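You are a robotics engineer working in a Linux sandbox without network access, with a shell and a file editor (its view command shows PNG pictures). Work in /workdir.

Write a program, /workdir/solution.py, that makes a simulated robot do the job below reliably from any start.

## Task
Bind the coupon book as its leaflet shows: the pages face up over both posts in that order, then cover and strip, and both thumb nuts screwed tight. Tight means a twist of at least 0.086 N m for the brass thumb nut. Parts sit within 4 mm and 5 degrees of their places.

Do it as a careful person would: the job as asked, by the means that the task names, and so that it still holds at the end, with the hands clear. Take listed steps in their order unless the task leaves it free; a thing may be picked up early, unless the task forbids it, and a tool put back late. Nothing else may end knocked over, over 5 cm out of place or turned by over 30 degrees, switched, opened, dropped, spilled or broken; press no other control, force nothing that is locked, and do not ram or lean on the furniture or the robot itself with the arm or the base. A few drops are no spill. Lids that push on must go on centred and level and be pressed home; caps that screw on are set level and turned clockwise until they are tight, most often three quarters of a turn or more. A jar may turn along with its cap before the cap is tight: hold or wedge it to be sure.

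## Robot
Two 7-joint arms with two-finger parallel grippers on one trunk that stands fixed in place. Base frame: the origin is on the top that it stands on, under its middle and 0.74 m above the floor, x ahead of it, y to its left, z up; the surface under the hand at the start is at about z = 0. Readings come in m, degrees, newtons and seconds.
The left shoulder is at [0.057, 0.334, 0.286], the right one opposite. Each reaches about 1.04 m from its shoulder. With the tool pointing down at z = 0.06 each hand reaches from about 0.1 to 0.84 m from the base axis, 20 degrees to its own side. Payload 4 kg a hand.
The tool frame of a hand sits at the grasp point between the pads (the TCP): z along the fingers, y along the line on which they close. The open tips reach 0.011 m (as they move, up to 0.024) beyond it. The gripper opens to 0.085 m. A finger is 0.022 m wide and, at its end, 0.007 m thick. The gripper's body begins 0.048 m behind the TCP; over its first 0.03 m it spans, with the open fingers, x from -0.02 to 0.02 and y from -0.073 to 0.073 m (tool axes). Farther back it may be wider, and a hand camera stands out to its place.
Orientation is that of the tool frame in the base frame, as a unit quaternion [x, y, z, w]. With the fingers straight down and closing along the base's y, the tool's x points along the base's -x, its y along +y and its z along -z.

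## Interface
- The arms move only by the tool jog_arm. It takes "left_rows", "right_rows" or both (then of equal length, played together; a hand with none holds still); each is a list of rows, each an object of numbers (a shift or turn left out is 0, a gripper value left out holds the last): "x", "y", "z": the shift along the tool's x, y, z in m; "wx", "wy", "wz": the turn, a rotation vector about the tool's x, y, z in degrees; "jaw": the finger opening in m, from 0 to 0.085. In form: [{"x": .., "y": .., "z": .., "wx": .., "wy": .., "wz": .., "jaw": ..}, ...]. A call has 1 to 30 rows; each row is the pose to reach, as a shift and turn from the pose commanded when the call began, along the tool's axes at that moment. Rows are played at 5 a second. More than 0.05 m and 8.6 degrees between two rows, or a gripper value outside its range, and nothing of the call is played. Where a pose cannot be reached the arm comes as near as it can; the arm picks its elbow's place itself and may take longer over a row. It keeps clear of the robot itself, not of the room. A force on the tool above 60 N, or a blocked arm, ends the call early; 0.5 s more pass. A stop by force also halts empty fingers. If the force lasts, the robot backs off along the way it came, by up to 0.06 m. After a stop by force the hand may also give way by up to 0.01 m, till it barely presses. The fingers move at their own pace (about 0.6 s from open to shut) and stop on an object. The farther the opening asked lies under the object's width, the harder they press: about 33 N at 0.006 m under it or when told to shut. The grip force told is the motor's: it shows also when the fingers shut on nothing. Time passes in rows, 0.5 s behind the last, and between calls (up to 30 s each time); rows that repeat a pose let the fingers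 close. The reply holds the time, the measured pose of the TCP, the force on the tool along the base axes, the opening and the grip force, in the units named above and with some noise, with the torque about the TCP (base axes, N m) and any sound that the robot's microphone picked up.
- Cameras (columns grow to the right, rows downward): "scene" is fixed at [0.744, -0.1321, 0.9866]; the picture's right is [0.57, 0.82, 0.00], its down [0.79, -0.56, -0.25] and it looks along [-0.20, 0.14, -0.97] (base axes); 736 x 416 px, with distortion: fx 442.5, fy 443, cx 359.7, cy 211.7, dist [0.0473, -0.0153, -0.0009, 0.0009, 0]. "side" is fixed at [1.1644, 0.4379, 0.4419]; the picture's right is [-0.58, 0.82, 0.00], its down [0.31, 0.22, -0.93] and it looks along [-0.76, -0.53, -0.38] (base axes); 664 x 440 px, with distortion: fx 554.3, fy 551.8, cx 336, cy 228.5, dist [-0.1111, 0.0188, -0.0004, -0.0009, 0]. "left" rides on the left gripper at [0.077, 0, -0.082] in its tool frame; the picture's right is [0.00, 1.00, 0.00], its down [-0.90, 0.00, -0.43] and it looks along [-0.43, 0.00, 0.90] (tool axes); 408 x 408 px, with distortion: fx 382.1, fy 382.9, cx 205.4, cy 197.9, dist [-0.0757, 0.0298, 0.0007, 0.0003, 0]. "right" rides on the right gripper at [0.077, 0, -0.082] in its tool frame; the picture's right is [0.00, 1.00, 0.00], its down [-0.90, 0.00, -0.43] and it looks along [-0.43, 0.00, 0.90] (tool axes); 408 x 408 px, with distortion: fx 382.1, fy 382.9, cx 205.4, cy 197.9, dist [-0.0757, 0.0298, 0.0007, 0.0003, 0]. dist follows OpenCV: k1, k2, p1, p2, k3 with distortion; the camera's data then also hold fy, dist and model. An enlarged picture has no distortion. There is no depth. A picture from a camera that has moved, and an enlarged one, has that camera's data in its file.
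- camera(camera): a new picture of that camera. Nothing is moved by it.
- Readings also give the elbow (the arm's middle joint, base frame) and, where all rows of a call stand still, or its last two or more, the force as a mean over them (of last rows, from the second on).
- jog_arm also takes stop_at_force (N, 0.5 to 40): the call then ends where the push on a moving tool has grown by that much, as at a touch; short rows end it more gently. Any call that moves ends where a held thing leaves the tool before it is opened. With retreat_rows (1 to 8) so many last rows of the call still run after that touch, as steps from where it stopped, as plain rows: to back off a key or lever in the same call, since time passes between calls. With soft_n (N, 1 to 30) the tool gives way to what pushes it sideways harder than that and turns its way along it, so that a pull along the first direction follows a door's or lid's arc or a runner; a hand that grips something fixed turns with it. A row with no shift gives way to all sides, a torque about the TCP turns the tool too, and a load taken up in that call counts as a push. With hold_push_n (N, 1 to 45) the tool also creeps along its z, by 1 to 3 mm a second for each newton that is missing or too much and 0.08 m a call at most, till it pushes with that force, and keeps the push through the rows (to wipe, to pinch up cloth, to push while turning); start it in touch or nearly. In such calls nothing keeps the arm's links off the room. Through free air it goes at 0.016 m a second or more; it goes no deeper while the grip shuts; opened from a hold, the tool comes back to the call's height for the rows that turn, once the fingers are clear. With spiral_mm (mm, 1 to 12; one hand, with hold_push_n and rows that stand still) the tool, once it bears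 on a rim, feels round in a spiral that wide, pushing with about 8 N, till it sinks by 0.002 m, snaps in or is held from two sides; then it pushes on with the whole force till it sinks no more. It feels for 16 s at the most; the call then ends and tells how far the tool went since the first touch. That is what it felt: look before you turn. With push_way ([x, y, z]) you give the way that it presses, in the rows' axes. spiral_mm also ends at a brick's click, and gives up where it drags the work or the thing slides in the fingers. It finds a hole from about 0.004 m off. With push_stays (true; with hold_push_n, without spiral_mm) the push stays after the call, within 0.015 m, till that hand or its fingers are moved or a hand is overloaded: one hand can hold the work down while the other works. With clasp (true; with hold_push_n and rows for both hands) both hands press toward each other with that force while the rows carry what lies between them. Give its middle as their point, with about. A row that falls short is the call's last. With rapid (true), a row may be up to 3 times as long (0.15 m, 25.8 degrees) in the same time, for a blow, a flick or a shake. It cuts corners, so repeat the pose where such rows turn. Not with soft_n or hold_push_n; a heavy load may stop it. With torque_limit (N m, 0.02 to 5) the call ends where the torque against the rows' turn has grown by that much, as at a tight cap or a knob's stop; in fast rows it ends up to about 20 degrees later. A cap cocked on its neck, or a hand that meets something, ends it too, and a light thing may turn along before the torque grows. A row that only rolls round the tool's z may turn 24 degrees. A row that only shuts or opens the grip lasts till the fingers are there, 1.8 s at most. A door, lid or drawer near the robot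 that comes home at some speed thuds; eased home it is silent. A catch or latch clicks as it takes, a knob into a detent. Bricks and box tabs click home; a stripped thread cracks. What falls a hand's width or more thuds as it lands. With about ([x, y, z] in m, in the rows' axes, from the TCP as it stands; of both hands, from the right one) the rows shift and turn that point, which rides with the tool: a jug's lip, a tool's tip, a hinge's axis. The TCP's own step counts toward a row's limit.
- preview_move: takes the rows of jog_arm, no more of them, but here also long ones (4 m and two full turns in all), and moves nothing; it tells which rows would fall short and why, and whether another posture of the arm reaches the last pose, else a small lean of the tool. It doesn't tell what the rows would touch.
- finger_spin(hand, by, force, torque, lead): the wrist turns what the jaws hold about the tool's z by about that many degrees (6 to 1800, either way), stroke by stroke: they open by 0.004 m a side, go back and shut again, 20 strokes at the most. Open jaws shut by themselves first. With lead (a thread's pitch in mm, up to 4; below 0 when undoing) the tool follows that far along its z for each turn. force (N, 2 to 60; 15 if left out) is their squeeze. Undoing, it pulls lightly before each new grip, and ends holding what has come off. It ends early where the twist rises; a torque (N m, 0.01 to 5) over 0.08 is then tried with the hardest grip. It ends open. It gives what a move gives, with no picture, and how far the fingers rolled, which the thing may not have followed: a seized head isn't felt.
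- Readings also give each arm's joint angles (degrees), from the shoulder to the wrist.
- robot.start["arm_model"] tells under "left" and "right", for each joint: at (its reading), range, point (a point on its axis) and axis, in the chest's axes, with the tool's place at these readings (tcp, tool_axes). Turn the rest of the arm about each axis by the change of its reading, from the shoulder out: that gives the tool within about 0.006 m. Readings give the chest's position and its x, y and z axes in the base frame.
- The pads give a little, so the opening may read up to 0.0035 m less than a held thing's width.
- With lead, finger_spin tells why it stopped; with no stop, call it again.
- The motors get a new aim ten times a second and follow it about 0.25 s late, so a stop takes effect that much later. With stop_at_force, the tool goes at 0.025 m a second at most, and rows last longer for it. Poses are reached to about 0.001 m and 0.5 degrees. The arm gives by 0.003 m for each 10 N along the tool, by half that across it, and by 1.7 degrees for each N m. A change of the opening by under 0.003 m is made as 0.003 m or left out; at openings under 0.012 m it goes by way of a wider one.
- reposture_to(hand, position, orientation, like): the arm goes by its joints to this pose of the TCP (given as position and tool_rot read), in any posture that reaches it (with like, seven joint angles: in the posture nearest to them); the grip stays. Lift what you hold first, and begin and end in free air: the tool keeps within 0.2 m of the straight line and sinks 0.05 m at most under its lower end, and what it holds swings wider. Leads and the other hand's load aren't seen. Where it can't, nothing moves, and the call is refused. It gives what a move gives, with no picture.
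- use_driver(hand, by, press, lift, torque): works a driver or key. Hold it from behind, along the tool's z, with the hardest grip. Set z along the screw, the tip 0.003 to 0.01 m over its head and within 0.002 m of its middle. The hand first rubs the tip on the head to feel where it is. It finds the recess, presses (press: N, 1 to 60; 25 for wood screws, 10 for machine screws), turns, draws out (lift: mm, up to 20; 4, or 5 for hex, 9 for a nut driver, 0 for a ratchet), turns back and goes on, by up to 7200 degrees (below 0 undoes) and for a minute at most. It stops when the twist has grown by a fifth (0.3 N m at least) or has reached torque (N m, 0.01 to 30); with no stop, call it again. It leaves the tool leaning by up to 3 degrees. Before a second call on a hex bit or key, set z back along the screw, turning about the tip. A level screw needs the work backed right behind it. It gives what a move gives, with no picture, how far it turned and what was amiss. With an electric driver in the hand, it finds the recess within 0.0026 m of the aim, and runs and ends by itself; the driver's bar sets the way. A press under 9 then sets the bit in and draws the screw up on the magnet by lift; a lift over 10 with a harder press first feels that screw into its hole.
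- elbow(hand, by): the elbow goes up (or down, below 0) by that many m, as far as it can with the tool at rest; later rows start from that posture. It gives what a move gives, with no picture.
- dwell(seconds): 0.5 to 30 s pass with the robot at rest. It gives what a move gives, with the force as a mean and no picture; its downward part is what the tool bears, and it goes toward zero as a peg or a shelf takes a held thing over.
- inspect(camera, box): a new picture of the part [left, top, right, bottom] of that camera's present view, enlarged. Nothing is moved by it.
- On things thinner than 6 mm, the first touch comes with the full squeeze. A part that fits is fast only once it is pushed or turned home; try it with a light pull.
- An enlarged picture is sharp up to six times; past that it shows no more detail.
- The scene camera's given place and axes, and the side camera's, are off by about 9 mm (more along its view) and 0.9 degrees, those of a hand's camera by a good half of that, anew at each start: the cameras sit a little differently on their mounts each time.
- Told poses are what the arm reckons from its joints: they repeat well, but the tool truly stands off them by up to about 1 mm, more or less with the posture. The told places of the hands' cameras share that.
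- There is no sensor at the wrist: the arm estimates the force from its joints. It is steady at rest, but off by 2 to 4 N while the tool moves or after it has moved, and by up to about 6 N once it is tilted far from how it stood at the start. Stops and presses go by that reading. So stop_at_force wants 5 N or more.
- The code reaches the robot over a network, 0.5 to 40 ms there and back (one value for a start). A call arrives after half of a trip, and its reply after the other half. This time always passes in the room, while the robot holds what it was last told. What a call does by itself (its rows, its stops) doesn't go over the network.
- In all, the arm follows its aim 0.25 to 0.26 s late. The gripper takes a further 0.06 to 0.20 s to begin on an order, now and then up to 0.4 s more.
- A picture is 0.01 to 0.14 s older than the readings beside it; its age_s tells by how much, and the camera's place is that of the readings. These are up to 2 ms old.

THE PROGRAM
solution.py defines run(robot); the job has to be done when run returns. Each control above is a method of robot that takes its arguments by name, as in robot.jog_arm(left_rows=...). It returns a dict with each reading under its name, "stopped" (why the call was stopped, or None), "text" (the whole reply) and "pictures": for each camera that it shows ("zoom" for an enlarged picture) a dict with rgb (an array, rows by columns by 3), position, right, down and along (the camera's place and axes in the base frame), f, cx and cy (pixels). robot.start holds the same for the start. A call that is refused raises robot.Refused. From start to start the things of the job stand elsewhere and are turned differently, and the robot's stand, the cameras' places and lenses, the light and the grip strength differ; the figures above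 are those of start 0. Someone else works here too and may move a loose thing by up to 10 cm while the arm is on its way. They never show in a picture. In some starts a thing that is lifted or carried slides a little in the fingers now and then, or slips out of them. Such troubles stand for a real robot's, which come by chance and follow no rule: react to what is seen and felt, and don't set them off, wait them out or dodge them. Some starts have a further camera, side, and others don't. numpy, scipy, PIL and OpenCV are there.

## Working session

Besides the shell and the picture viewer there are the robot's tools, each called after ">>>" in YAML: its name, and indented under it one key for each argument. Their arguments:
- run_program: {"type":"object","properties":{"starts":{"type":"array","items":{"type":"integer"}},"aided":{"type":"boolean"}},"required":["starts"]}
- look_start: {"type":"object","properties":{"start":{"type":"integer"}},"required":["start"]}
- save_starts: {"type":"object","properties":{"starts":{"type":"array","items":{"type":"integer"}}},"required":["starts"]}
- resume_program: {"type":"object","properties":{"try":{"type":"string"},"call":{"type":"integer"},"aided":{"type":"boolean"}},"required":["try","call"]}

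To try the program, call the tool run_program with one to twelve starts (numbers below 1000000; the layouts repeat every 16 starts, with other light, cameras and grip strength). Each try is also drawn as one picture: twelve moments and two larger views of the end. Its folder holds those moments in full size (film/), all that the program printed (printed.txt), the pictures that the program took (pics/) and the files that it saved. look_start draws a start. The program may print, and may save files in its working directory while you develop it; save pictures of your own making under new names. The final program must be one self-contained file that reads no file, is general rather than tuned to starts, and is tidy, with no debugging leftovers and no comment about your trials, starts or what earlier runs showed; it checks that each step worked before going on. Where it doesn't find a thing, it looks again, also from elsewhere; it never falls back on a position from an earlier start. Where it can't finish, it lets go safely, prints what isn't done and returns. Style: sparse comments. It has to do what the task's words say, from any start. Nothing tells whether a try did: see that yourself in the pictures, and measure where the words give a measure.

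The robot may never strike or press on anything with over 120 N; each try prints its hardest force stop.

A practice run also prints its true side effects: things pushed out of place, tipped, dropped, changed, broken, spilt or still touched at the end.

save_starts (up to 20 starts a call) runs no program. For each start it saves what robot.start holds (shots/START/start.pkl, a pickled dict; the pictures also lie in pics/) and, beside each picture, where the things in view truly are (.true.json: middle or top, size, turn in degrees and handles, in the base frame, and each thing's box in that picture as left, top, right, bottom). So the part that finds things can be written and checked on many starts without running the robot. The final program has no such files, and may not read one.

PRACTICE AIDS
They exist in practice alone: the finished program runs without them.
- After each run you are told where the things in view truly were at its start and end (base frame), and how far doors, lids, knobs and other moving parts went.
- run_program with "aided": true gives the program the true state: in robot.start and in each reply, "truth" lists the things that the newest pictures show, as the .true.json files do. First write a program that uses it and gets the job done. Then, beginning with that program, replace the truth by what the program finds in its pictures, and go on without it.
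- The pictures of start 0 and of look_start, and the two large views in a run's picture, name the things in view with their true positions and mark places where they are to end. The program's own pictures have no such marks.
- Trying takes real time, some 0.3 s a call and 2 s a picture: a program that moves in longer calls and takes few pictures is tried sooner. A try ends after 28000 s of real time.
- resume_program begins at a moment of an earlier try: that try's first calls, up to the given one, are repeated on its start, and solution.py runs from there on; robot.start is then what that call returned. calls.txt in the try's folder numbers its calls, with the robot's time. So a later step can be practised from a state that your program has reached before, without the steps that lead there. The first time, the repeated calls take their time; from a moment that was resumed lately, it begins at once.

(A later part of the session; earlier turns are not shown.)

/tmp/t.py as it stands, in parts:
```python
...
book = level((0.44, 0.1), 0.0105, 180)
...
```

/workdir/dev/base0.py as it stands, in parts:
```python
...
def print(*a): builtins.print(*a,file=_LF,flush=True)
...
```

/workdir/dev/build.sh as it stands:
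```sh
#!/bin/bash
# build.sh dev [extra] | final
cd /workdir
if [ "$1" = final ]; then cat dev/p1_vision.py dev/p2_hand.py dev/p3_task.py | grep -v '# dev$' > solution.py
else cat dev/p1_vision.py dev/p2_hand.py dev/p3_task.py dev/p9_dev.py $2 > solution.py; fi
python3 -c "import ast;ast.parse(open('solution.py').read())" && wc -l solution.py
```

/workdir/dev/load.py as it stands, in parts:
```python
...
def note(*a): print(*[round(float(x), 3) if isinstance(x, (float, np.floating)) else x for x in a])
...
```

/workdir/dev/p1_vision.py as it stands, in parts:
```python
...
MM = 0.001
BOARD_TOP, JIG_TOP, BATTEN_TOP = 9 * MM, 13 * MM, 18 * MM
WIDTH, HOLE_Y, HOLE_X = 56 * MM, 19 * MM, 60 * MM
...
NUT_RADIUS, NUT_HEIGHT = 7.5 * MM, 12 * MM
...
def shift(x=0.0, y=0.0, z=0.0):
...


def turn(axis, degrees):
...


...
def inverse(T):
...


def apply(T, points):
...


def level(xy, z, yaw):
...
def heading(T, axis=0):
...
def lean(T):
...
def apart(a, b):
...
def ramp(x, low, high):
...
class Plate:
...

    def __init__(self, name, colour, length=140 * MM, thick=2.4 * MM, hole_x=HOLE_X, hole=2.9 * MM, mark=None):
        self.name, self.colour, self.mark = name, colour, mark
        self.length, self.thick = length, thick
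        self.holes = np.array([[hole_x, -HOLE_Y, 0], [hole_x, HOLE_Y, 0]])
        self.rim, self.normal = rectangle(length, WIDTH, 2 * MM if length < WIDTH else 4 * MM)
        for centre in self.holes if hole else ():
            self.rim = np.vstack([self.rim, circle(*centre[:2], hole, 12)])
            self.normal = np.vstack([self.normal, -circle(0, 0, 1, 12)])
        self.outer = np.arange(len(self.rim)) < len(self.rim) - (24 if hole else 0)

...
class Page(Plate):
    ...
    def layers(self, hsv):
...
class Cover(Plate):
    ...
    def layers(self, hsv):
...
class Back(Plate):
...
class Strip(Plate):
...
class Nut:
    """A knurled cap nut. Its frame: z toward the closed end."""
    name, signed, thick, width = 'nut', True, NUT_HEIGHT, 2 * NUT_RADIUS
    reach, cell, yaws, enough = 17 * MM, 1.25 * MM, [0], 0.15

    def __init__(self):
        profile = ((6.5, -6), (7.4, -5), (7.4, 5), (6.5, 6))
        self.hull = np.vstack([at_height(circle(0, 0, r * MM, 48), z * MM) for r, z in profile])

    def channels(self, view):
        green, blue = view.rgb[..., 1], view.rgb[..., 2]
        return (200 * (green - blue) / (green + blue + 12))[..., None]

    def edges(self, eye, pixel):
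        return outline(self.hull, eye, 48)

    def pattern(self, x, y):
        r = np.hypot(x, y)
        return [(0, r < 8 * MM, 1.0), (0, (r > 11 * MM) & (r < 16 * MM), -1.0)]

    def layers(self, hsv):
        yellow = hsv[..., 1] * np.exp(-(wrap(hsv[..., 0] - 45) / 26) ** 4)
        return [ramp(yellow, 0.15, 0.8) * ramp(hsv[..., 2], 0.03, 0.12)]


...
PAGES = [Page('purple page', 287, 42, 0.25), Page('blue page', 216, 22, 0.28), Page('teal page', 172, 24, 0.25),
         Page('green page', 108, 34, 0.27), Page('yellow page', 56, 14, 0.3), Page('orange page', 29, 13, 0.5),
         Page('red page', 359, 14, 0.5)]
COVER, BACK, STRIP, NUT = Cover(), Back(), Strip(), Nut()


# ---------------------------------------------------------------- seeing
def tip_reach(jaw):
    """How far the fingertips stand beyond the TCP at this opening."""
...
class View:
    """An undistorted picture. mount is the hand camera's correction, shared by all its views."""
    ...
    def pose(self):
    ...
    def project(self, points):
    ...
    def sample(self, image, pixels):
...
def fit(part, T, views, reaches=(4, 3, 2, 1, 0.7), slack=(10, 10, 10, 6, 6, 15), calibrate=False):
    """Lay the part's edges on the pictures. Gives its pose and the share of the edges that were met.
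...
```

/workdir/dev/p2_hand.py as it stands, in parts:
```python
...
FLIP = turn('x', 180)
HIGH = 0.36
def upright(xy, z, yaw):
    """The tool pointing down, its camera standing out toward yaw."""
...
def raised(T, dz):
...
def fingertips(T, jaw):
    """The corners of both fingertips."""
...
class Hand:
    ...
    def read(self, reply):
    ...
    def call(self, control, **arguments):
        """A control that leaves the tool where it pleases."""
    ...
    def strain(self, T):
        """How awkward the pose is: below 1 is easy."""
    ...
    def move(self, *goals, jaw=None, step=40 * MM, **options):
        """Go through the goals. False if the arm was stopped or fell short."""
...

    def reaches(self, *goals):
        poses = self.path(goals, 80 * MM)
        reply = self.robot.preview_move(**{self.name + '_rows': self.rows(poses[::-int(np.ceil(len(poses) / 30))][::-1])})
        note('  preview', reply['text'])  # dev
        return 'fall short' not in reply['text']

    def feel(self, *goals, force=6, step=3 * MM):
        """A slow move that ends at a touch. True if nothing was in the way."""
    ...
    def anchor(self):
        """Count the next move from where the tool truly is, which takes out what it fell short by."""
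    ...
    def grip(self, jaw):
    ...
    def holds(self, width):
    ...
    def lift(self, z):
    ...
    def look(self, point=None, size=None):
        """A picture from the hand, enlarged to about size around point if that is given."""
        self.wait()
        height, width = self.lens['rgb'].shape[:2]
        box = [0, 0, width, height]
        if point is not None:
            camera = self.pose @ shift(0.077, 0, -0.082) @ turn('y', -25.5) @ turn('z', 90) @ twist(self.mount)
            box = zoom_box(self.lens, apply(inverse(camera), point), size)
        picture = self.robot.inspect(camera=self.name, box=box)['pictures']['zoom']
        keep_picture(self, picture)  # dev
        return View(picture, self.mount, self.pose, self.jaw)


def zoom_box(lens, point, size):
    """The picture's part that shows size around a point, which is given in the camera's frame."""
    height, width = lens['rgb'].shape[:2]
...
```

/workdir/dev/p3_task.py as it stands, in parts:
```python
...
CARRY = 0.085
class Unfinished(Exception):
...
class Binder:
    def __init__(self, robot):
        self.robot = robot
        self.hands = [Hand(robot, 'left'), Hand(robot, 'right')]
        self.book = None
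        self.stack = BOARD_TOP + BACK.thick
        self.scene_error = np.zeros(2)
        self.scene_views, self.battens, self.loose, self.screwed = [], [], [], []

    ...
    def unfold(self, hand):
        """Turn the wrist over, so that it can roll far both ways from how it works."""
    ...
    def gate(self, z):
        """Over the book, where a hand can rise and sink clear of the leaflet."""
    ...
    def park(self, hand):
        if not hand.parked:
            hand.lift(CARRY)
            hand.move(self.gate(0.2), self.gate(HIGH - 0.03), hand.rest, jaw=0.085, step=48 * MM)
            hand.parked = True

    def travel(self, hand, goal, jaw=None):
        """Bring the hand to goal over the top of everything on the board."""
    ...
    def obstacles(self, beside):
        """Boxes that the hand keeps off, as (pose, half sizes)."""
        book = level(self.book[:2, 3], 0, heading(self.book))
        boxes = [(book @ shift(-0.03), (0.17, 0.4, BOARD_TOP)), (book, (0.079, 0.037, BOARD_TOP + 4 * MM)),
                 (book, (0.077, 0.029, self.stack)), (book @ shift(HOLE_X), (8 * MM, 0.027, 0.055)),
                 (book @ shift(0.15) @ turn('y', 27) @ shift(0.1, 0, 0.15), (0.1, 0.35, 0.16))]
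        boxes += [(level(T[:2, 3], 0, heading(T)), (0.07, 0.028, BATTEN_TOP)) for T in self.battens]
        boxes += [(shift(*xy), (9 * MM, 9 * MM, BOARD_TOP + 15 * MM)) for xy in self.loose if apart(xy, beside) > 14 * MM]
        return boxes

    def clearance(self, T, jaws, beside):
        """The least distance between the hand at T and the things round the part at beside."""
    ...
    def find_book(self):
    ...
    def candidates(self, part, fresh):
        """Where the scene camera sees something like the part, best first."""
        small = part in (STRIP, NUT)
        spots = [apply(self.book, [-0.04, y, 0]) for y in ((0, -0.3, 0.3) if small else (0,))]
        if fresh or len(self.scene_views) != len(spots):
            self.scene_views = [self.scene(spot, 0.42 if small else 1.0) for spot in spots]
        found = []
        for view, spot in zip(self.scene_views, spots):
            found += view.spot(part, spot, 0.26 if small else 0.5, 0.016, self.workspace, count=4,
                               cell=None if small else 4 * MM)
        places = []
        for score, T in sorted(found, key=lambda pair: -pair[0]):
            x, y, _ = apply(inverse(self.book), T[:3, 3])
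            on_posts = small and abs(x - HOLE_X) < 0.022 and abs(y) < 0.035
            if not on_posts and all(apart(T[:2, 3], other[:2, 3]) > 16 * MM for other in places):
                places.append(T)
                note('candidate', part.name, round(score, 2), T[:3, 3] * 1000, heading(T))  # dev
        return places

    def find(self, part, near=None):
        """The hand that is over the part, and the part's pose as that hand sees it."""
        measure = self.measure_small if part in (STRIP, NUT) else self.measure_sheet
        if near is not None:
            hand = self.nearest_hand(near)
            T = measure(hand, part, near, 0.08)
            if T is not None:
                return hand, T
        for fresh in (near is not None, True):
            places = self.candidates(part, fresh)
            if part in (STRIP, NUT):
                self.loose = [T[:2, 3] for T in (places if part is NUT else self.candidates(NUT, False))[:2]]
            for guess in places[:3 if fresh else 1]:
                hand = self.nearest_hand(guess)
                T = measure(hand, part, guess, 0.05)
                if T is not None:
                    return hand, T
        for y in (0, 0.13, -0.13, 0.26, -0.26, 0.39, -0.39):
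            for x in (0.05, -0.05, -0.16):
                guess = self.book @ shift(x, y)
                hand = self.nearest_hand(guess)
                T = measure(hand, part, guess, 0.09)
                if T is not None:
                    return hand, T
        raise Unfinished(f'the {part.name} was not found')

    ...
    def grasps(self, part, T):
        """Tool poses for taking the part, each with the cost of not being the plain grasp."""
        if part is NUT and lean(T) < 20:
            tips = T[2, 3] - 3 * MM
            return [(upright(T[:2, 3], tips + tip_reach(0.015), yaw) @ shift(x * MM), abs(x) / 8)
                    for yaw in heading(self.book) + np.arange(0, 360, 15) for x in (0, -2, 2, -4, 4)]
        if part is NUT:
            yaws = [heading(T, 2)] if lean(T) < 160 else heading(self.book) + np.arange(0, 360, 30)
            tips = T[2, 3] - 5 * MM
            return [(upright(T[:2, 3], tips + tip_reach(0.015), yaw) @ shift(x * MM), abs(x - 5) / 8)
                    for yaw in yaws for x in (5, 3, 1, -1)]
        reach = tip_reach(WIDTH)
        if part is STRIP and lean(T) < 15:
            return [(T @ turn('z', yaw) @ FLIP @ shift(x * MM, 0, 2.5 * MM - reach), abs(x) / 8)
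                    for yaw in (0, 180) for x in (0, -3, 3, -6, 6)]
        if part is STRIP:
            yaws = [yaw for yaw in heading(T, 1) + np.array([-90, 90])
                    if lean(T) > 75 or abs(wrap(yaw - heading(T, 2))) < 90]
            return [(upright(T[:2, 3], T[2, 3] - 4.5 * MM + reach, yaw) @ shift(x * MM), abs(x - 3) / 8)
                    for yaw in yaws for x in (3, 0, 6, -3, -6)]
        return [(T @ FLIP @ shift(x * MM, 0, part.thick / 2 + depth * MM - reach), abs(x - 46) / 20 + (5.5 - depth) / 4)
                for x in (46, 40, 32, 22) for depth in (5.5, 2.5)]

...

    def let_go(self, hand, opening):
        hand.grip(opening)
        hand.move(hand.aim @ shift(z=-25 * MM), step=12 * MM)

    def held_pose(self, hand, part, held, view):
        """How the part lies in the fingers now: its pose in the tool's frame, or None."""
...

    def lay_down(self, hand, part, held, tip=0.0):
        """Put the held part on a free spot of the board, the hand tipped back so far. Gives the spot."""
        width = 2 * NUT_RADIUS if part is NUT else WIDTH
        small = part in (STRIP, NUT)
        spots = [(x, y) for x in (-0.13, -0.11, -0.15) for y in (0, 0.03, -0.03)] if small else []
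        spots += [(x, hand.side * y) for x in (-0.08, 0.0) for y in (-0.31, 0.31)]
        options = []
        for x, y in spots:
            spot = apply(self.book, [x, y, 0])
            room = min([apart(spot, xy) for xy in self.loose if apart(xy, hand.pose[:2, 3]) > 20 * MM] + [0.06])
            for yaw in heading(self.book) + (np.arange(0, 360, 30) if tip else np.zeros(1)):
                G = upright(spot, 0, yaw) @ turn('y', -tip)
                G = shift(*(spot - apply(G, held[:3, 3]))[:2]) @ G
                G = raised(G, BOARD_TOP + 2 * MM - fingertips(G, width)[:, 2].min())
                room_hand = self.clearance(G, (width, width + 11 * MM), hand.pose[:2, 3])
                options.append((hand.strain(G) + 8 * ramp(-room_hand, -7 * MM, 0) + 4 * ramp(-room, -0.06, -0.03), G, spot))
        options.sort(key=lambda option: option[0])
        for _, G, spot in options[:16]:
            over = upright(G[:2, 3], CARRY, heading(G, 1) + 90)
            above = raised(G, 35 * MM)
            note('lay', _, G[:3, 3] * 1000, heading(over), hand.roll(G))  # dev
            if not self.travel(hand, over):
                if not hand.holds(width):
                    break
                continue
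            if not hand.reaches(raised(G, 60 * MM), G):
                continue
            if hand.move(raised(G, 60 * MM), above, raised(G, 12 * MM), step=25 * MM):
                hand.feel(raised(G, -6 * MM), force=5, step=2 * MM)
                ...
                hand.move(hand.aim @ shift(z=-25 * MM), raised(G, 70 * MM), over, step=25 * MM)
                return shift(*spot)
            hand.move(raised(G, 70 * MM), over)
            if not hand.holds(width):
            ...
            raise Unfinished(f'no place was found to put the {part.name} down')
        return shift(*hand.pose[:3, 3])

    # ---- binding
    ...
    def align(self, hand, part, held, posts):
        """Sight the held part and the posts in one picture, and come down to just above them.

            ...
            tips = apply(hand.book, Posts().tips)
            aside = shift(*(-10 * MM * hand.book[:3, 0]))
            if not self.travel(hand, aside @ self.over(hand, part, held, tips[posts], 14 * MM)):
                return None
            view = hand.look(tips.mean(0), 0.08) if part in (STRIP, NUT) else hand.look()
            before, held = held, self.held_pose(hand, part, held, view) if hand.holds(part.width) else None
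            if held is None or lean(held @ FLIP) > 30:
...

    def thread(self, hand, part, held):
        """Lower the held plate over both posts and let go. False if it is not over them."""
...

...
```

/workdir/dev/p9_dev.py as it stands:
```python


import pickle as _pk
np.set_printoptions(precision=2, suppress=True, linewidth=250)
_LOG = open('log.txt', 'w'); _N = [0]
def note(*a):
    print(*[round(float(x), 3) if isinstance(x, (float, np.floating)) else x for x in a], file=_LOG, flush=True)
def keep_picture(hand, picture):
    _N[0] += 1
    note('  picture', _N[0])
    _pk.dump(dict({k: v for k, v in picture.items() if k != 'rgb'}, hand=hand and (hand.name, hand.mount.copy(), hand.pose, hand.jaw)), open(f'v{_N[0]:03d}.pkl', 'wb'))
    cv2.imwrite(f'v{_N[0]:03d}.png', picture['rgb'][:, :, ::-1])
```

```bash
cd /workdir; cp -r dev /tmp/dev_bak1; python3 - <<'E'
s=open('dev/p1_vision.py').read()
s=s.replace("thick=2.4 * MM","thick=2 * MM")
s=s.replace("    reach, cell, yaws, enough = 17 * MM, 1.25 * MM, [0], 0.15\n","    reach, cell, yaws, enough = 17 * MM, 1.25 * MM, [0], 0.15\n    holes = np.zeros((1, 3))\n")
open('dev/p1_vision.py','w').write(s)

s=open('dev/p2_hand.py').read()
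s=s.replace('''    def reaches(self''','''    def unwind(self, roll):
        """Roll the wrist back to this from wherever spinning has left it."""
        now = self.roll(self.pose)
        now += 360 * round((self.reply[self.name + '_joint angles'][6] + 58 - now) / 360)
        left = self.side * (roll - now)
        while abs(left) > 5:
            part = float(np.clip(left, -140, 140))
            rows = [{'wz': float(angle)} for angle in np.linspace(0, part, int(abs(part) / 20) + 2)[1:]]
            self.read(self.robot.jog_arm(**{self.name + '_rows': rows}))
            self.aim, left = self.aim @ turn('z', part), left - part

    def reaches(self''')
open('dev/p2_hand.py','w').write(s)

s=open('dev/p3_task.py').read()
s=s.replace("self.scene_views, self.battens, self.loose, self.screwed = [], [], [], []","self.scene_views, self.loose, self.homes = [], [], {}\n        self.carried = None")
s=s.replace("BATTEN_TOP)) for T in self.battens]","BATTEN_TOP)) for T in self.homes.values()]")
s=s.replace("boxes += [(level(T[:2, 3], 0, heading(T)), (0.07, 0.028,","boxes += [(level(T[:2, 3], 0, heading(T)), (0.045, 0.021,")
s=s.replace('''            hand.move(self.gate(0.2), self.gate(HIGH - 0.03), hand.rest, jaw=0.085, step=48 * MM)
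            hand.parked = True
''','''            hand.parked = hand.move(self.gate(0.2), self.gate(HIGH - 0.03), hand.rest, jaw=0.085, step=48 * MM)
        if not hand.parked:
            self.unfold(hand)
''')
s=s.replace('''        for fresh in (near is not None, True):
            places''','''        for fresh in (near is not None or part in (STRIP, NUT), True):
            places''')
old=s[s.index("        return [(T @ FLIP @ shift(x * MM, 0, part.thick / 2 + depth"):s.index("    def let_go(")]
new='''        options = [(T @ shift(x * MM, 0, part.thick / 2 + reach - depth * MM) @ FLIP, abs(x - 46) / 20 + (7.5 - depth) / 4)
                   for x in (46, 40, 32, 22) for depth in (7.5, 5)]
        # A sheet that lies flat is only caught by the corners of the pads.
        options += [(T @ shift(x * MM, 0, -part.thick / 2 - 0.5 * MM) @ FLIP @ turn('y', tip)
                     @ shift(np.sign(tip) * 11 * MM, 0, -reach), 1.5 + abs(x - 48) / 20 + (tip < 0) / 4)
                    for x in (48, 38, 25, 10) for tip in (17, -15)]
        return options

    def pick(self, hand, part, T, attempt):
        """Take the part and lift it. Gives its pose in the tool's frame, or None."""
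        opening = part.width + 11 * MM

        def cost(option):
            G, extra = option
            room = self.clearance(G, (part.width, opening), T[:2, 3])
            return hand.strain(G) + extra + 2 * ramp(-room, -4 * MM, 0) + 6 * ramp(-room, -1 * MM, 4 * MM)

        options = sorted(((cost(option), option[0]) for option in self.grasps(part, T)), key=lambda pair: pair[0])
        options = [G for price, G in options if price < options[0][0] + 2]
        G = options[2 * (attempt // 2) % len(options)]
        note('grasp', part.name, G[:3, 3] * 1000, heading(G), lean(G @ FLIP), 'room', self.clearance(G, (part.width, opening), T[:2, 3]) * 1000, 'roll', hand.roll(G), 'of', len(options))  # dev
        back_off = (22 if part in SMALL else 16) * MM
        if not self.travel(hand, G @ shift(z=-back_off), jaw=opening):
            return None
        seen, met = fit(part, T, [hand.look_at(part, T)], reaches=(2, 1.5, 1, 0.7), slack=(1.5, 1.5, 1.5, 2, 2, 2))
        note('still there', (seen - T)[:3, 3] * 1000, met)  # dev
        if met < 0.35 and attempt % 3 < 2:
            return None
        if met > 0.6:
            G, T = (shift(*(seen - T)[:2, 3]) @ pose for pose in (G, T))
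        hand.anchor()
        # The open fingers are shorter: go as deep as they will be when shut, to feel the ground.
        growth = tip_reach(part.width) - tip_reach(opening)
        if hand.feel(G @ shift(z=3 * MM - back_off), G @ shift(z=growth)):
            hand.move(G)
        else:
            short = -apply(inverse(G), hand.pose[:3, 3])[2] + growth
            note('touched early', short * 1000)  # dev
            if short > 4 * MM:
                hand.move(G @ shift(z=-back_off - 10 * MM))
                return None
            hand.move(G @ shift(z=-short))
        hand.grip(part.width - (4 if part is NUT else 3) * MM)
        if not hand.holds(part.width):
            self.let_go(hand, opening)
            return None
        held = inverse(hand.pose) @ T
        held[1, 3] = 0
        self.carried = hand, part, held
        hand.move(raised(hand.aim, 15 * MM), step=8 * MM)
        return held if hand.holds(part.width) else None

'''
s=s.replace(old,new)
old=s[s.index("    def lay_down("):s.index("        options.sort(key=lambda option: option[0])\n        for _, G, spot")]
new='''    def lay_down(self, hand, part, held, tip=0.0):
        """Put the held part back, or on a free spot of the board with the hand tipped so far. Gives the spot."""
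        width = part.width
        spots = [(x, y) for x in (-0.13, -0.11, -0.15) for y in (0, 0.03, -0.03)] if part in SMALL else []
        spots += [(x, hand.side * y) for x in (-0.08, 0.0) for y in (-0.31, 0.31)]
        options = [(0, self.homes[part] @ inverse(held), self.homes[part][:3, 3])] if part in self.homes else []
        for x, y in spots:
            spot = apply(self.book, [x, y, 0])
            room = min([apart(spot, xy) for xy in self.loose if apart(xy, hand.pose[:2, 3]) > 20 * MM] + [0.06])
            for yaw in heading(self.book) + (np.arange(0, 360, 30) if tip else np.zeros(1)):
                G = upright(spot, 0, yaw) @ turn('y', -tip)
                G = shift(*(spot - apply(G, held[:3, 3]))[:2]) @ G
                G = raised(G, BOARD_TOP + 2 * MM - fingertips(G, width)[:, 2].min())
                room_hand = self.clearance(G, (width, width + 11 * MM), hand.pose[:2, 3])
                options.append((hand.strain(G) + 8 * ramp(-room_hand, -7 * MM, 0) + 4 * ramp(-room, -0.06, -0.03), G, spot))
'''
s=s.replace(old,new)
s=s.replace("                return shift(*spot)\n","                return level(spot, 0, heading(self.book))\n")
s=s.replace("        return shift(*hand.pose[:3, 3])\n","        return level(hand.pose[:2, 3], 0, heading(self.book))\n")
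s=s.replace("aside = shift(*(-10 * MM * hand.book[:3, 0]))","aside = shift(*(-12 * MM * hand.book[:3, 0]))")
s=s.replace("            view = hand.look(tips.mean(0), 0.08) if part in (STRIP, NUT) else hand.look()\n            before","            view = hand.look_at(part, shift(*tips.mean(0)), 0.08)\n            before")
old=s[s.index("    def thread(self"):]
new='''    def thread(self, hand, part, held, posts):
        """Lower the held part over the posts and let go. False if it is not over them."""
        for _ in range(3):
            aligned = self.align(hand, part, held, posts)
            if aligned is None:
                return False
            held, tips, touch = aligned
            self.carried = hand, part, held
            top = tips[:, 2].mean()
            drop = min(top - self.stack - 0.5 * MM, fingertips(touch, part.width)[:, 2].min() - max(self.stack, JIG_TOP) - MM)
            hand.feel(raised(touch, 0.7 * MM), raised(touch, -min(drop, 6 * MM) if part is NUT else -drop),
                      force=7, step=(1.5 if part is NUT else 2.5) * MM)
            view = hand.look_at(part, shift(*tips.mean(0)), 0.08)
            held = self.held_pose(hand, part, held, view) if hand.holds(part.width) else None
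            if held is None:
                return False
            holes = apply(hand.pose @ held, part.holes)
            sunk = top - holes[:, 2].max() + part.thick / 2
            note('sunk', sunk * 1000, 'drop', drop * 1000, 'holes', (holes.mean(0) - tips.mean(0))[:2] * 1000)  # dev
            if sunk > 2.2 * MM and apart(holes.mean(0), tips.mean(0)) < 2.5 * MM:
                self.let_go(hand, part.width + 10 * MM)
                return True
            hand.move(raised(touch, 10 * MM), step=8 * MM)
        return False

    def seated(self, hand, part):
        """Look at the plate on the posts, and press it down if it hangs."""
        seat = hand.book @ shift(HOLE_X if part is STRIP else 0)
        seat[2, 3] = self.stack + part.thick / 2
        for _ in range(3):
            self.travel(hand, upright(apply(hand.book, [0.03, 0, 0]), CARRY, heading(seat)), jaw=0.085)
            view = hand.look_at(part, seat)
            fits = [fit(part, raised(seat, dz * MM), [view], reaches=(2.5, 2, 1.5, 1, 0.7, 0.5), slack=(3, 3, 5, 5, 5, 3))
                    for dz in (0, 4, 8)]
            T, met = max(fits, key=lambda pair: pair[1])
            off = apply(inverse(seat), apply(T, part.holes)) - part.holes
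            note('seated', part.name, off.ravel() * 1000, heading(inverse(seat) @ T), lean(T), np.array([m for _, m in fits]), shows(part, view, T))  # dev
            if met < 0.4 or abs(off[:, :2]).max() > 2.5 * MM or not shows(part, view, T):
                return False
            if off[:, 2].max() < 1.8 * MM and lean(T) < 3:
                return True
            spot = apply(hand.book, [HOLE_X - (0 if part is STRIP else 0.016), 0, 0])
            press = upright(spot, self.stack + part.thick + tip_reach(0), heading(seat))
            self.travel(hand, raised(press, 25 * MM), jaw=0.0)
            hand.feel(raised(press, -2 * MM), force=8)
            hand.move(raised(press, 25 * MM))
        return False

    def nut_gap(self, hand, post):
        """How far the nut on this post stands above the strip, or None if there is none."""
        seat = level(apply(hand.book, BACK.holes[post]), self.stack + NUT_HEIGHT / 2, 0)
        self.travel(hand, upright(apply(hand.book, [HOLE_X, 0, 0]), CARRY + 10 * MM, heading(hand.book)), jaw=0.085)
        view = hand.look(apply(hand.book, [HOLE_X, 0, self.stack - BOARD_TOP]), 0.08)
        strip = level(apply(hand.book, [HOLE_X, 0, 0]), self.stack - STRIP.thick / 2, heading(hand.book))
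        seen, met = fit(STRIP, strip, [view], reaches=(2, 1.5, 1, 0.7, 0.5), slack=(1.5, 1.5, 1.5, 0.5, 0.5, 1))
        note('strip under nut', (seen - strip)[:3, 3] * 1000, met)  # dev
        if met > 0.4:
            seat = shift(*(seen - strip)[:3, 3]) @ seat
        fits = [fit(NUT, raised(seat, dz * MM), [view], reaches=(2, 1.5, 1, 0.7, 0.5), slack=(0.7, 0.7, 3, 2, 2, 1))
                for dz in (0, 2, 4, 7)]
        T, met = max(fits, key=lambda pair: pair[1])
        note('nut on post', post, (T - seat)[:3, 3] * 1000, lean(T), np.array([m for _, m in fits]))  # dev
        return T[2, 3] - seat[2, 3] if met > 0.45 and apart(T[:2, 3], seat[:2, 3]) < 2.5 * MM else None

    def spin(self, hand, post, by, torque):
        """Turn the nut on this post. True if its twist rose to the torque."""
        G = upright(apply(hand.book, BACK.holes[post]), self.stack + 4 * MM + tip_reach(NUT.width), 0)
        roll = 50 - 80 * hand.side * np.sign(by)
        G = G @ turn('z', hand.side * (roll - hand.roll(G)))
        if apart(hand.aim[:2, 3], G[:2, 3]) > 4 * MM or hand.aim[2, 3] > G[2, 3] + 10 * MM:
            self.travel(hand, raised(G, 22 * MM), jaw=NUT.width + 10 * MM)
            hand.anchor()
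            if not hand.feel(raised(G, 16 * MM), G):
                hand.move(raised(G, 22 * MM))
                return False
        else:
            hand.unwind(roll)
            hand.move(G)
        hand.anchor()
        hand.move(G)
        reply = hand.call('finger_spin', by=by, force=15, torque=torque, lead=0.8 * np.sign(by))
        note('spin', by, torque, reply.get('fingers rolled'), reply['stopped'], hand.pose[:3, 3] * 1000, lean(hand.pose @ FLIP), reply[hand.name + '_joint angles'], reply['time_s'])  # dev
        hand.unwind(np.clip(hand.wound(), -100, 180))
        return 'twist' in (reply['stopped'] or '')

    def tighten(self, hand, post):
        """Run the nut down and tighten it. False if it is not on the post."""
        for _ in range(3):
            if self.nut_gap(hand, post) is None:
                return False
            stopped = any(self.spin(hand, post, 720, 0.12) for _ in range(4))
            if stopped:
                self.spin(hand, post, 60, 0.16)
            gap = self.nut_gap(hand, post)
            if stopped and gap is not None and gap < 1.5 * MM:
                return True
            if stopped and gap is not None:
                self.spin(hand, post, -200, 0.25)
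        raise Unfinished('a thumb nut would not screw tight')

    def fetch(self, part, near, attempt):
        """Pick the part up lying level, standing it up first if need be. Gives (hand, held, place)."""
        for _ in range(5):
            hand, T = self.find(part, near)
            if part not in SMALL and abs(T[2, 3] - BATTEN_TOP - part.thick / 2) < 1.5 * MM and lean(T) < 2:
                self.homes.setdefault(part, T)
            held = self.pick(hand, part, T, attempt)
            if held is None or part not in SMALL or lean(T) < (20 if part is NUT else 15):
                return hand, held, T
            near = self.lay_down(hand, part, held, float(np.clip(lean(T) - (28 if part is NUT else 40), 0, 62)))
        return hand, None, near

    def bind(self, part, posts):
        """Put the part on the posts, trying again wherever it has got to. Gives the hand that did it."""
        near = None
        for attempt in range(10):
            hand, held, near = self.fetch(part, near, attempt)
            if held is None:
                continue
            if not self.thread(hand, part, held, posts) and hand.holds(part.width):
                hand.lift(CARRY)
                near = self.lay_down(hand, *self.carried[1:])
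                continue
            near = level((hand.pose @ held)[:2, 3], 0, heading(self.book))
            if apart(near[:2, 3], self.book[:2, 3]) < 0.1:
                if self.tighten(hand, *posts) if part is NUT else self.seated(hand, part):
                    return hand
        raise Unfinished(f'the {part.name} would not go over the posts')

    def run(self):
        for hand in self.hands:
            self.unfold(hand)
        self.find_book()
        for part in PAGES + [COVER, STRIP]:
            self.bind(part, [0, 1])
            self.stack += part.thick
        self.bind(NUT, [0])
        hand = self.bind(NUT, [1])
        if not self.spin(hand, 0, 90, 0.12):
            self.tighten(hand, 0)

    def withdraw(self):
        """Put down what is still held, and take both hands away."""
        if self.carried and self.carried[0].holds(self.carried[1].width):
            self.carried[0].lift(CARRY)
            self.lay_down(*self.carried)
        for hand in self.hands if self.book is not None else ():
            self.park(hand)


def shows(part, view, T):
    """Whether the part's colour is seen where it is thought to lie."""
    xs = (-3, 3) if part is STRIP else (40, 44, 48)
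    points = [[x * MM, y * MM, part.thick / 2] for x in xs for y in (-10, -5, 0, 5, 10)]
    hsv = cv2.cvtColor(view.sample(view.rgb, view.project(apply(T, points))[None]) / 255, cv2.COLOR_RGB2HSV)
    return np.median(part.layers(hsv)[1 if part is COVER else 0]) > 0.25


def run(robot):
    binder = Binder(robot)
    for step in (binder.run, binder.withdraw):
        try:
            step()
        except (Unfinished, robot.Refused) as trouble:
            print('Not done:', trouble)
'''
s=s.replace(old,new)
s=s.replace("in (STRIP, NUT)","in SMALL")
open('dev/p3_task.py','w').write(s)

s=open('dev/p1_vision.py').read()
s=s.replace("COVER, BACK, STRIP, NUT = Cover(), Back(), Strip(), Nut()\n","COVER, BACK, STRIP, NUT = Cover(), Back(), Strip(), Nut()\nSMALL = (STRIP, NUT)\n")
open('dev/p1_vision.py','w').write(s)

s=open('dev/p2_hand.py').read()
s=s.replace('''    def unwind(self, roll):
        """Roll the wrist back to this from wherever spinning has left it."""
        now = self.roll(self.pose)
        now += 360 * round((self.reply[self.name + '_joint angles'][6] + 58 - now) / 360)
        left = self.side * (roll - now)
''','''    def wound(self):
        """The wrist's roll now, with the full turns that the last joint tells of."""
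        roll = self.roll(self.pose)
        return roll + 360 * round((self.reply[self.name + '_joint angles'][6] + 58 - roll) / 360)

    def unwind(self, roll):
        left = self.side * (roll - self.wound())
''')
s=s.replace('''        return View(picture, self.mount, self.pose, self.jaw)
''','''        return View(picture, self.mount, self.pose, self.jaw)

    def look_at(self, part, T, size=None):
        return self.look(T[:3, 3], size or part.width + 0.035) if part in SMALL else self.look()
''')
open('dev/p2_hand.py','w').write(s)
E
dev/build.sh dev
cat > dev/sum.sh <<'E'
#!/bin/bash
# short view of a log
grep -v "^  move.* $\|picture\|  grip.* $\|back view\|^candidate" /workdir/runs/$1/log.txt | sed 's/array//g; s/np.float64//g; s/  */ /g; s/: the force on the tool changed.*/ force/; s/\[ /[/g; s/ \]/]/g' | cut -c1-${2:-170}
E
chmod +x dev/sum.sh
```

```text
1281 solution.py
```

>>> run_program:
  starts: [0,3,15]

```text
start 0: the program ran to its end; ended at 1013 s after 412 calls; force stops 0; side effects: none; picture: runs/013_start0/film.png
truly, at the start (base frame, m): purple coupon page middle [0.504, 0.167, 0.019], turned 43.0 degrees; blue coupon page middle [0.379, -0.195, 0.019], turned 48.0 degrees; teal coupon page middle [0.69, 0.116, 0.019], turned 47.0 degrees; green coupon page middle [0.328, -0.01, 0.019], turned 42.0 degrees; yellow coupon page middle [0.622, 0.049, 0.019], turned 42.0 degrees; orange coupon page middle [0.261, -0.077, 0.019], turned 47.0 degrees; red coupon page middle [0.572, 0.235, 0.019], turned 48.0 degrees; cream heart cover middle [0.443, -0.125, 0.02], turned 47.0 degrees; walnut binding strip middle [0.553, -0.109, 0.013], turned -66.0 degrees; brass thumb nut middle [0.488, -0.071, 0.015], turned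 95.0 degrees; brass thumb nut middle [0.533, -0.013, 0.015], turned -31.0 degrees; coupon book leaflet middle [0.284, 0.242, 0.133], turned 47.0 degrees; coupon book back middle [0.453, 0.042, 0.027], turned 45.0 degrees; coupon book board middle [0.474, 0.021, 0.009], turned 45.0 degrees
truly, at the end (base frame, m): purple coupon page middle [0.456, 0.04, 0.013], turned 46.0 degrees; blue coupon page middle [0.456, 0.04, 0.015], turned 46.0 degrees; teal coupon page middle [0.456, 0.04, 0.017], turned 46.0 degrees; green coupon page middle [0.456, 0.04, 0.019], turned 46.0 degrees; yellow coupon page middle [0.456, 0.04, 0.021], turned 46.0 degrees; orange coupon page middle [0.456, 0.04, 0.023], turned 46.0 degrees; red coupon page middle [0.456, 0.04, 0.025], turned 46.0 degrees; cream heart cover middle [0.453, 0.043, 0.027], turned 46.0 degrees; walnut binding strip middle [0.41, 0.085, 0.033], turned -135.0 degrees; brass thumb nut middle [0.397, 0.071, 0.043], turned -13.0 degrees; brass thumb nut middle [0.424, 0.098, 0.043], turned 141.0 degrees; coupon book leaflet middle [0.284, 0.242, 0.133], turned 47.0 degrees

start 3: the program ran to its end; ended at 1121 s after 625 calls; force stops 0; side effects: none; picture: runs/013_start3/film.png
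truly, at the start (base frame, m): purple coupon page middle [0.389, 0.225, 0.019], turned 88.0 degrees; blue coupon page middle [0.555, -0.12, 0.019], turned 93.0 degrees; teal coupon page middle [0.556, 0.32, 0.019], turned 92.0 degrees; green coupon page middle [0.388, -0.025, 0.019], turned 87.0 degrees; yellow coupon page middle [0.556, 0.225, 0.019], turned 87.0 degrees; orange coupon page middle [0.388, -0.12, 0.019], turned 92.0 degrees; red coupon page middle [0.389, 0.32, 0.019], turned 93.0 degrees; cream heart cover middle [0.552, -0.025, 0.02], turned 92.0 degrees; walnut binding strip middle [0.583, 0.083, 0.013], turned 164.0 degrees; brass thumb nut middle [0.623, 0.035, 0.015], turned 10.0 degrees; brass thumb nut middle [0.557, 0.165, 0.015], turned 35.0 degrees; coupon book leaflet middle [0.174, 0.023, 0.133], turned 96.0 degrees; coupon book back middle [0.44, 0.1, 0.027], turned 90.0 degrees; coupon book board middle [0.47, 0.1, 0.009], turned 90.0 degrees
truly, at the end (base frame, m): purple coupon page middle [0.444, 0.1, 0.013], turned 90.0 degrees; blue coupon page middle [0.444, 0.101, 0.015], turned 91.0 degrees; teal coupon page middle [0.444, 0.101, 0.017], turned 90.0 degrees; green coupon page middle [0.444, 0.101, 0.019], turned 90.0 degrees; yellow coupon page middle [0.444, 0.101, 0.021], turned 90.0 degrees; orange coupon page middle [0.444, 0.101, 0.023], turned 90.0 degrees; red coupon page middle [0.444, 0.101, 0.025], turned 90.0 degrees; cream heart cover middle [0.44, 0.1, 0.027], turned 90.0 degrees; walnut binding strip middle [0.38, 0.1, 0.033], turned -90.0 degrees; brass thumb nut middle [0.514, 0.412, 0.016], turned -119.0 degrees; brass thumb nut middle [0.381, 0.119, 0.043], turned 54.0 degrees
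Not done: the nut would not go over the posts

start 15: the program ran to its end; ended at 1135 s after 685 calls; force stops 0; side effects: none; picture: runs/013_start15/film.png
truly, at the start (base frame, m): purple coupon page middle [0.389, 0.225, 0.019], turned 88.0 degrees; blue coupon page middle [0.555, -0.12, 0.019], turned 93.0 degrees; teal coupon page middle [0.556, 0.32, 0.019], turned 92.0 degrees; green coupon page middle [0.388, -0.025, 0.019], turned 87.0 degrees; yellow coupon page middle [0.556, 0.225, 0.019], turned 87.0 degrees; orange coupon page middle [0.388, -0.12, 0.019], turned 92.0 degrees; red coupon page middle [0.389, 0.32, 0.019], turned 93.0 degrees; cream heart cover middle [0.552, -0.025, 0.02], turned 92.0 degrees; walnut binding strip middle [0.657, 0.073, 0.008], turned -85.0 degrees; brass thumb nut middle [0.656, -0.011, 0.007], turned 86.0 degrees; brass thumb nut middle [0.57, 0.168, 0.015], turned -98.0 degrees; coupon book leaflet middle [0.178, 0.017, 0.133], turned 94.0 degrees; coupon book back middle [0.44, 0.1, 0.027], turned 90.0 degrees; coupon book board middle [0.47, 0.1, 0.009], turned 90.0 degrees
truly, at the end (base frame, m): purple coupon page middle [0.444, 0.1, 0.013], turned 90.0 degrees; blue coupon page middle [0.444, 0.101, 0.015], turned 91.0 degrees; teal coupon page middle [0.444, 0.1, 0.017], turned 90.0 degrees; green coupon page middle [0.444, 0.1, 0.019], turned 90.0 degrees; yellow coupon page middle [0.444, 0.1, 0.021], turned 90.0 degrees; orange coupon page middle [0.444, 0.1, 0.023], turned 90.0 degrees; red coupon page middle [0.444, 0.099, 0.025], turned 89.0 degrees; cream heart cover middle [0.441, 0.1, 0.027], turned 90.0 degrees; walnut binding strip middle [0.659, 0.078,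 0.008], turned -86.0 degrees; brass thumb nut middle [0.656, -0.011, 0.007], turned 86.0 degrees; brass thumb nut middle [0.57, 0.168, 0.015], turned -98.0 degrees
Not done: the strip would not go over the posts
```

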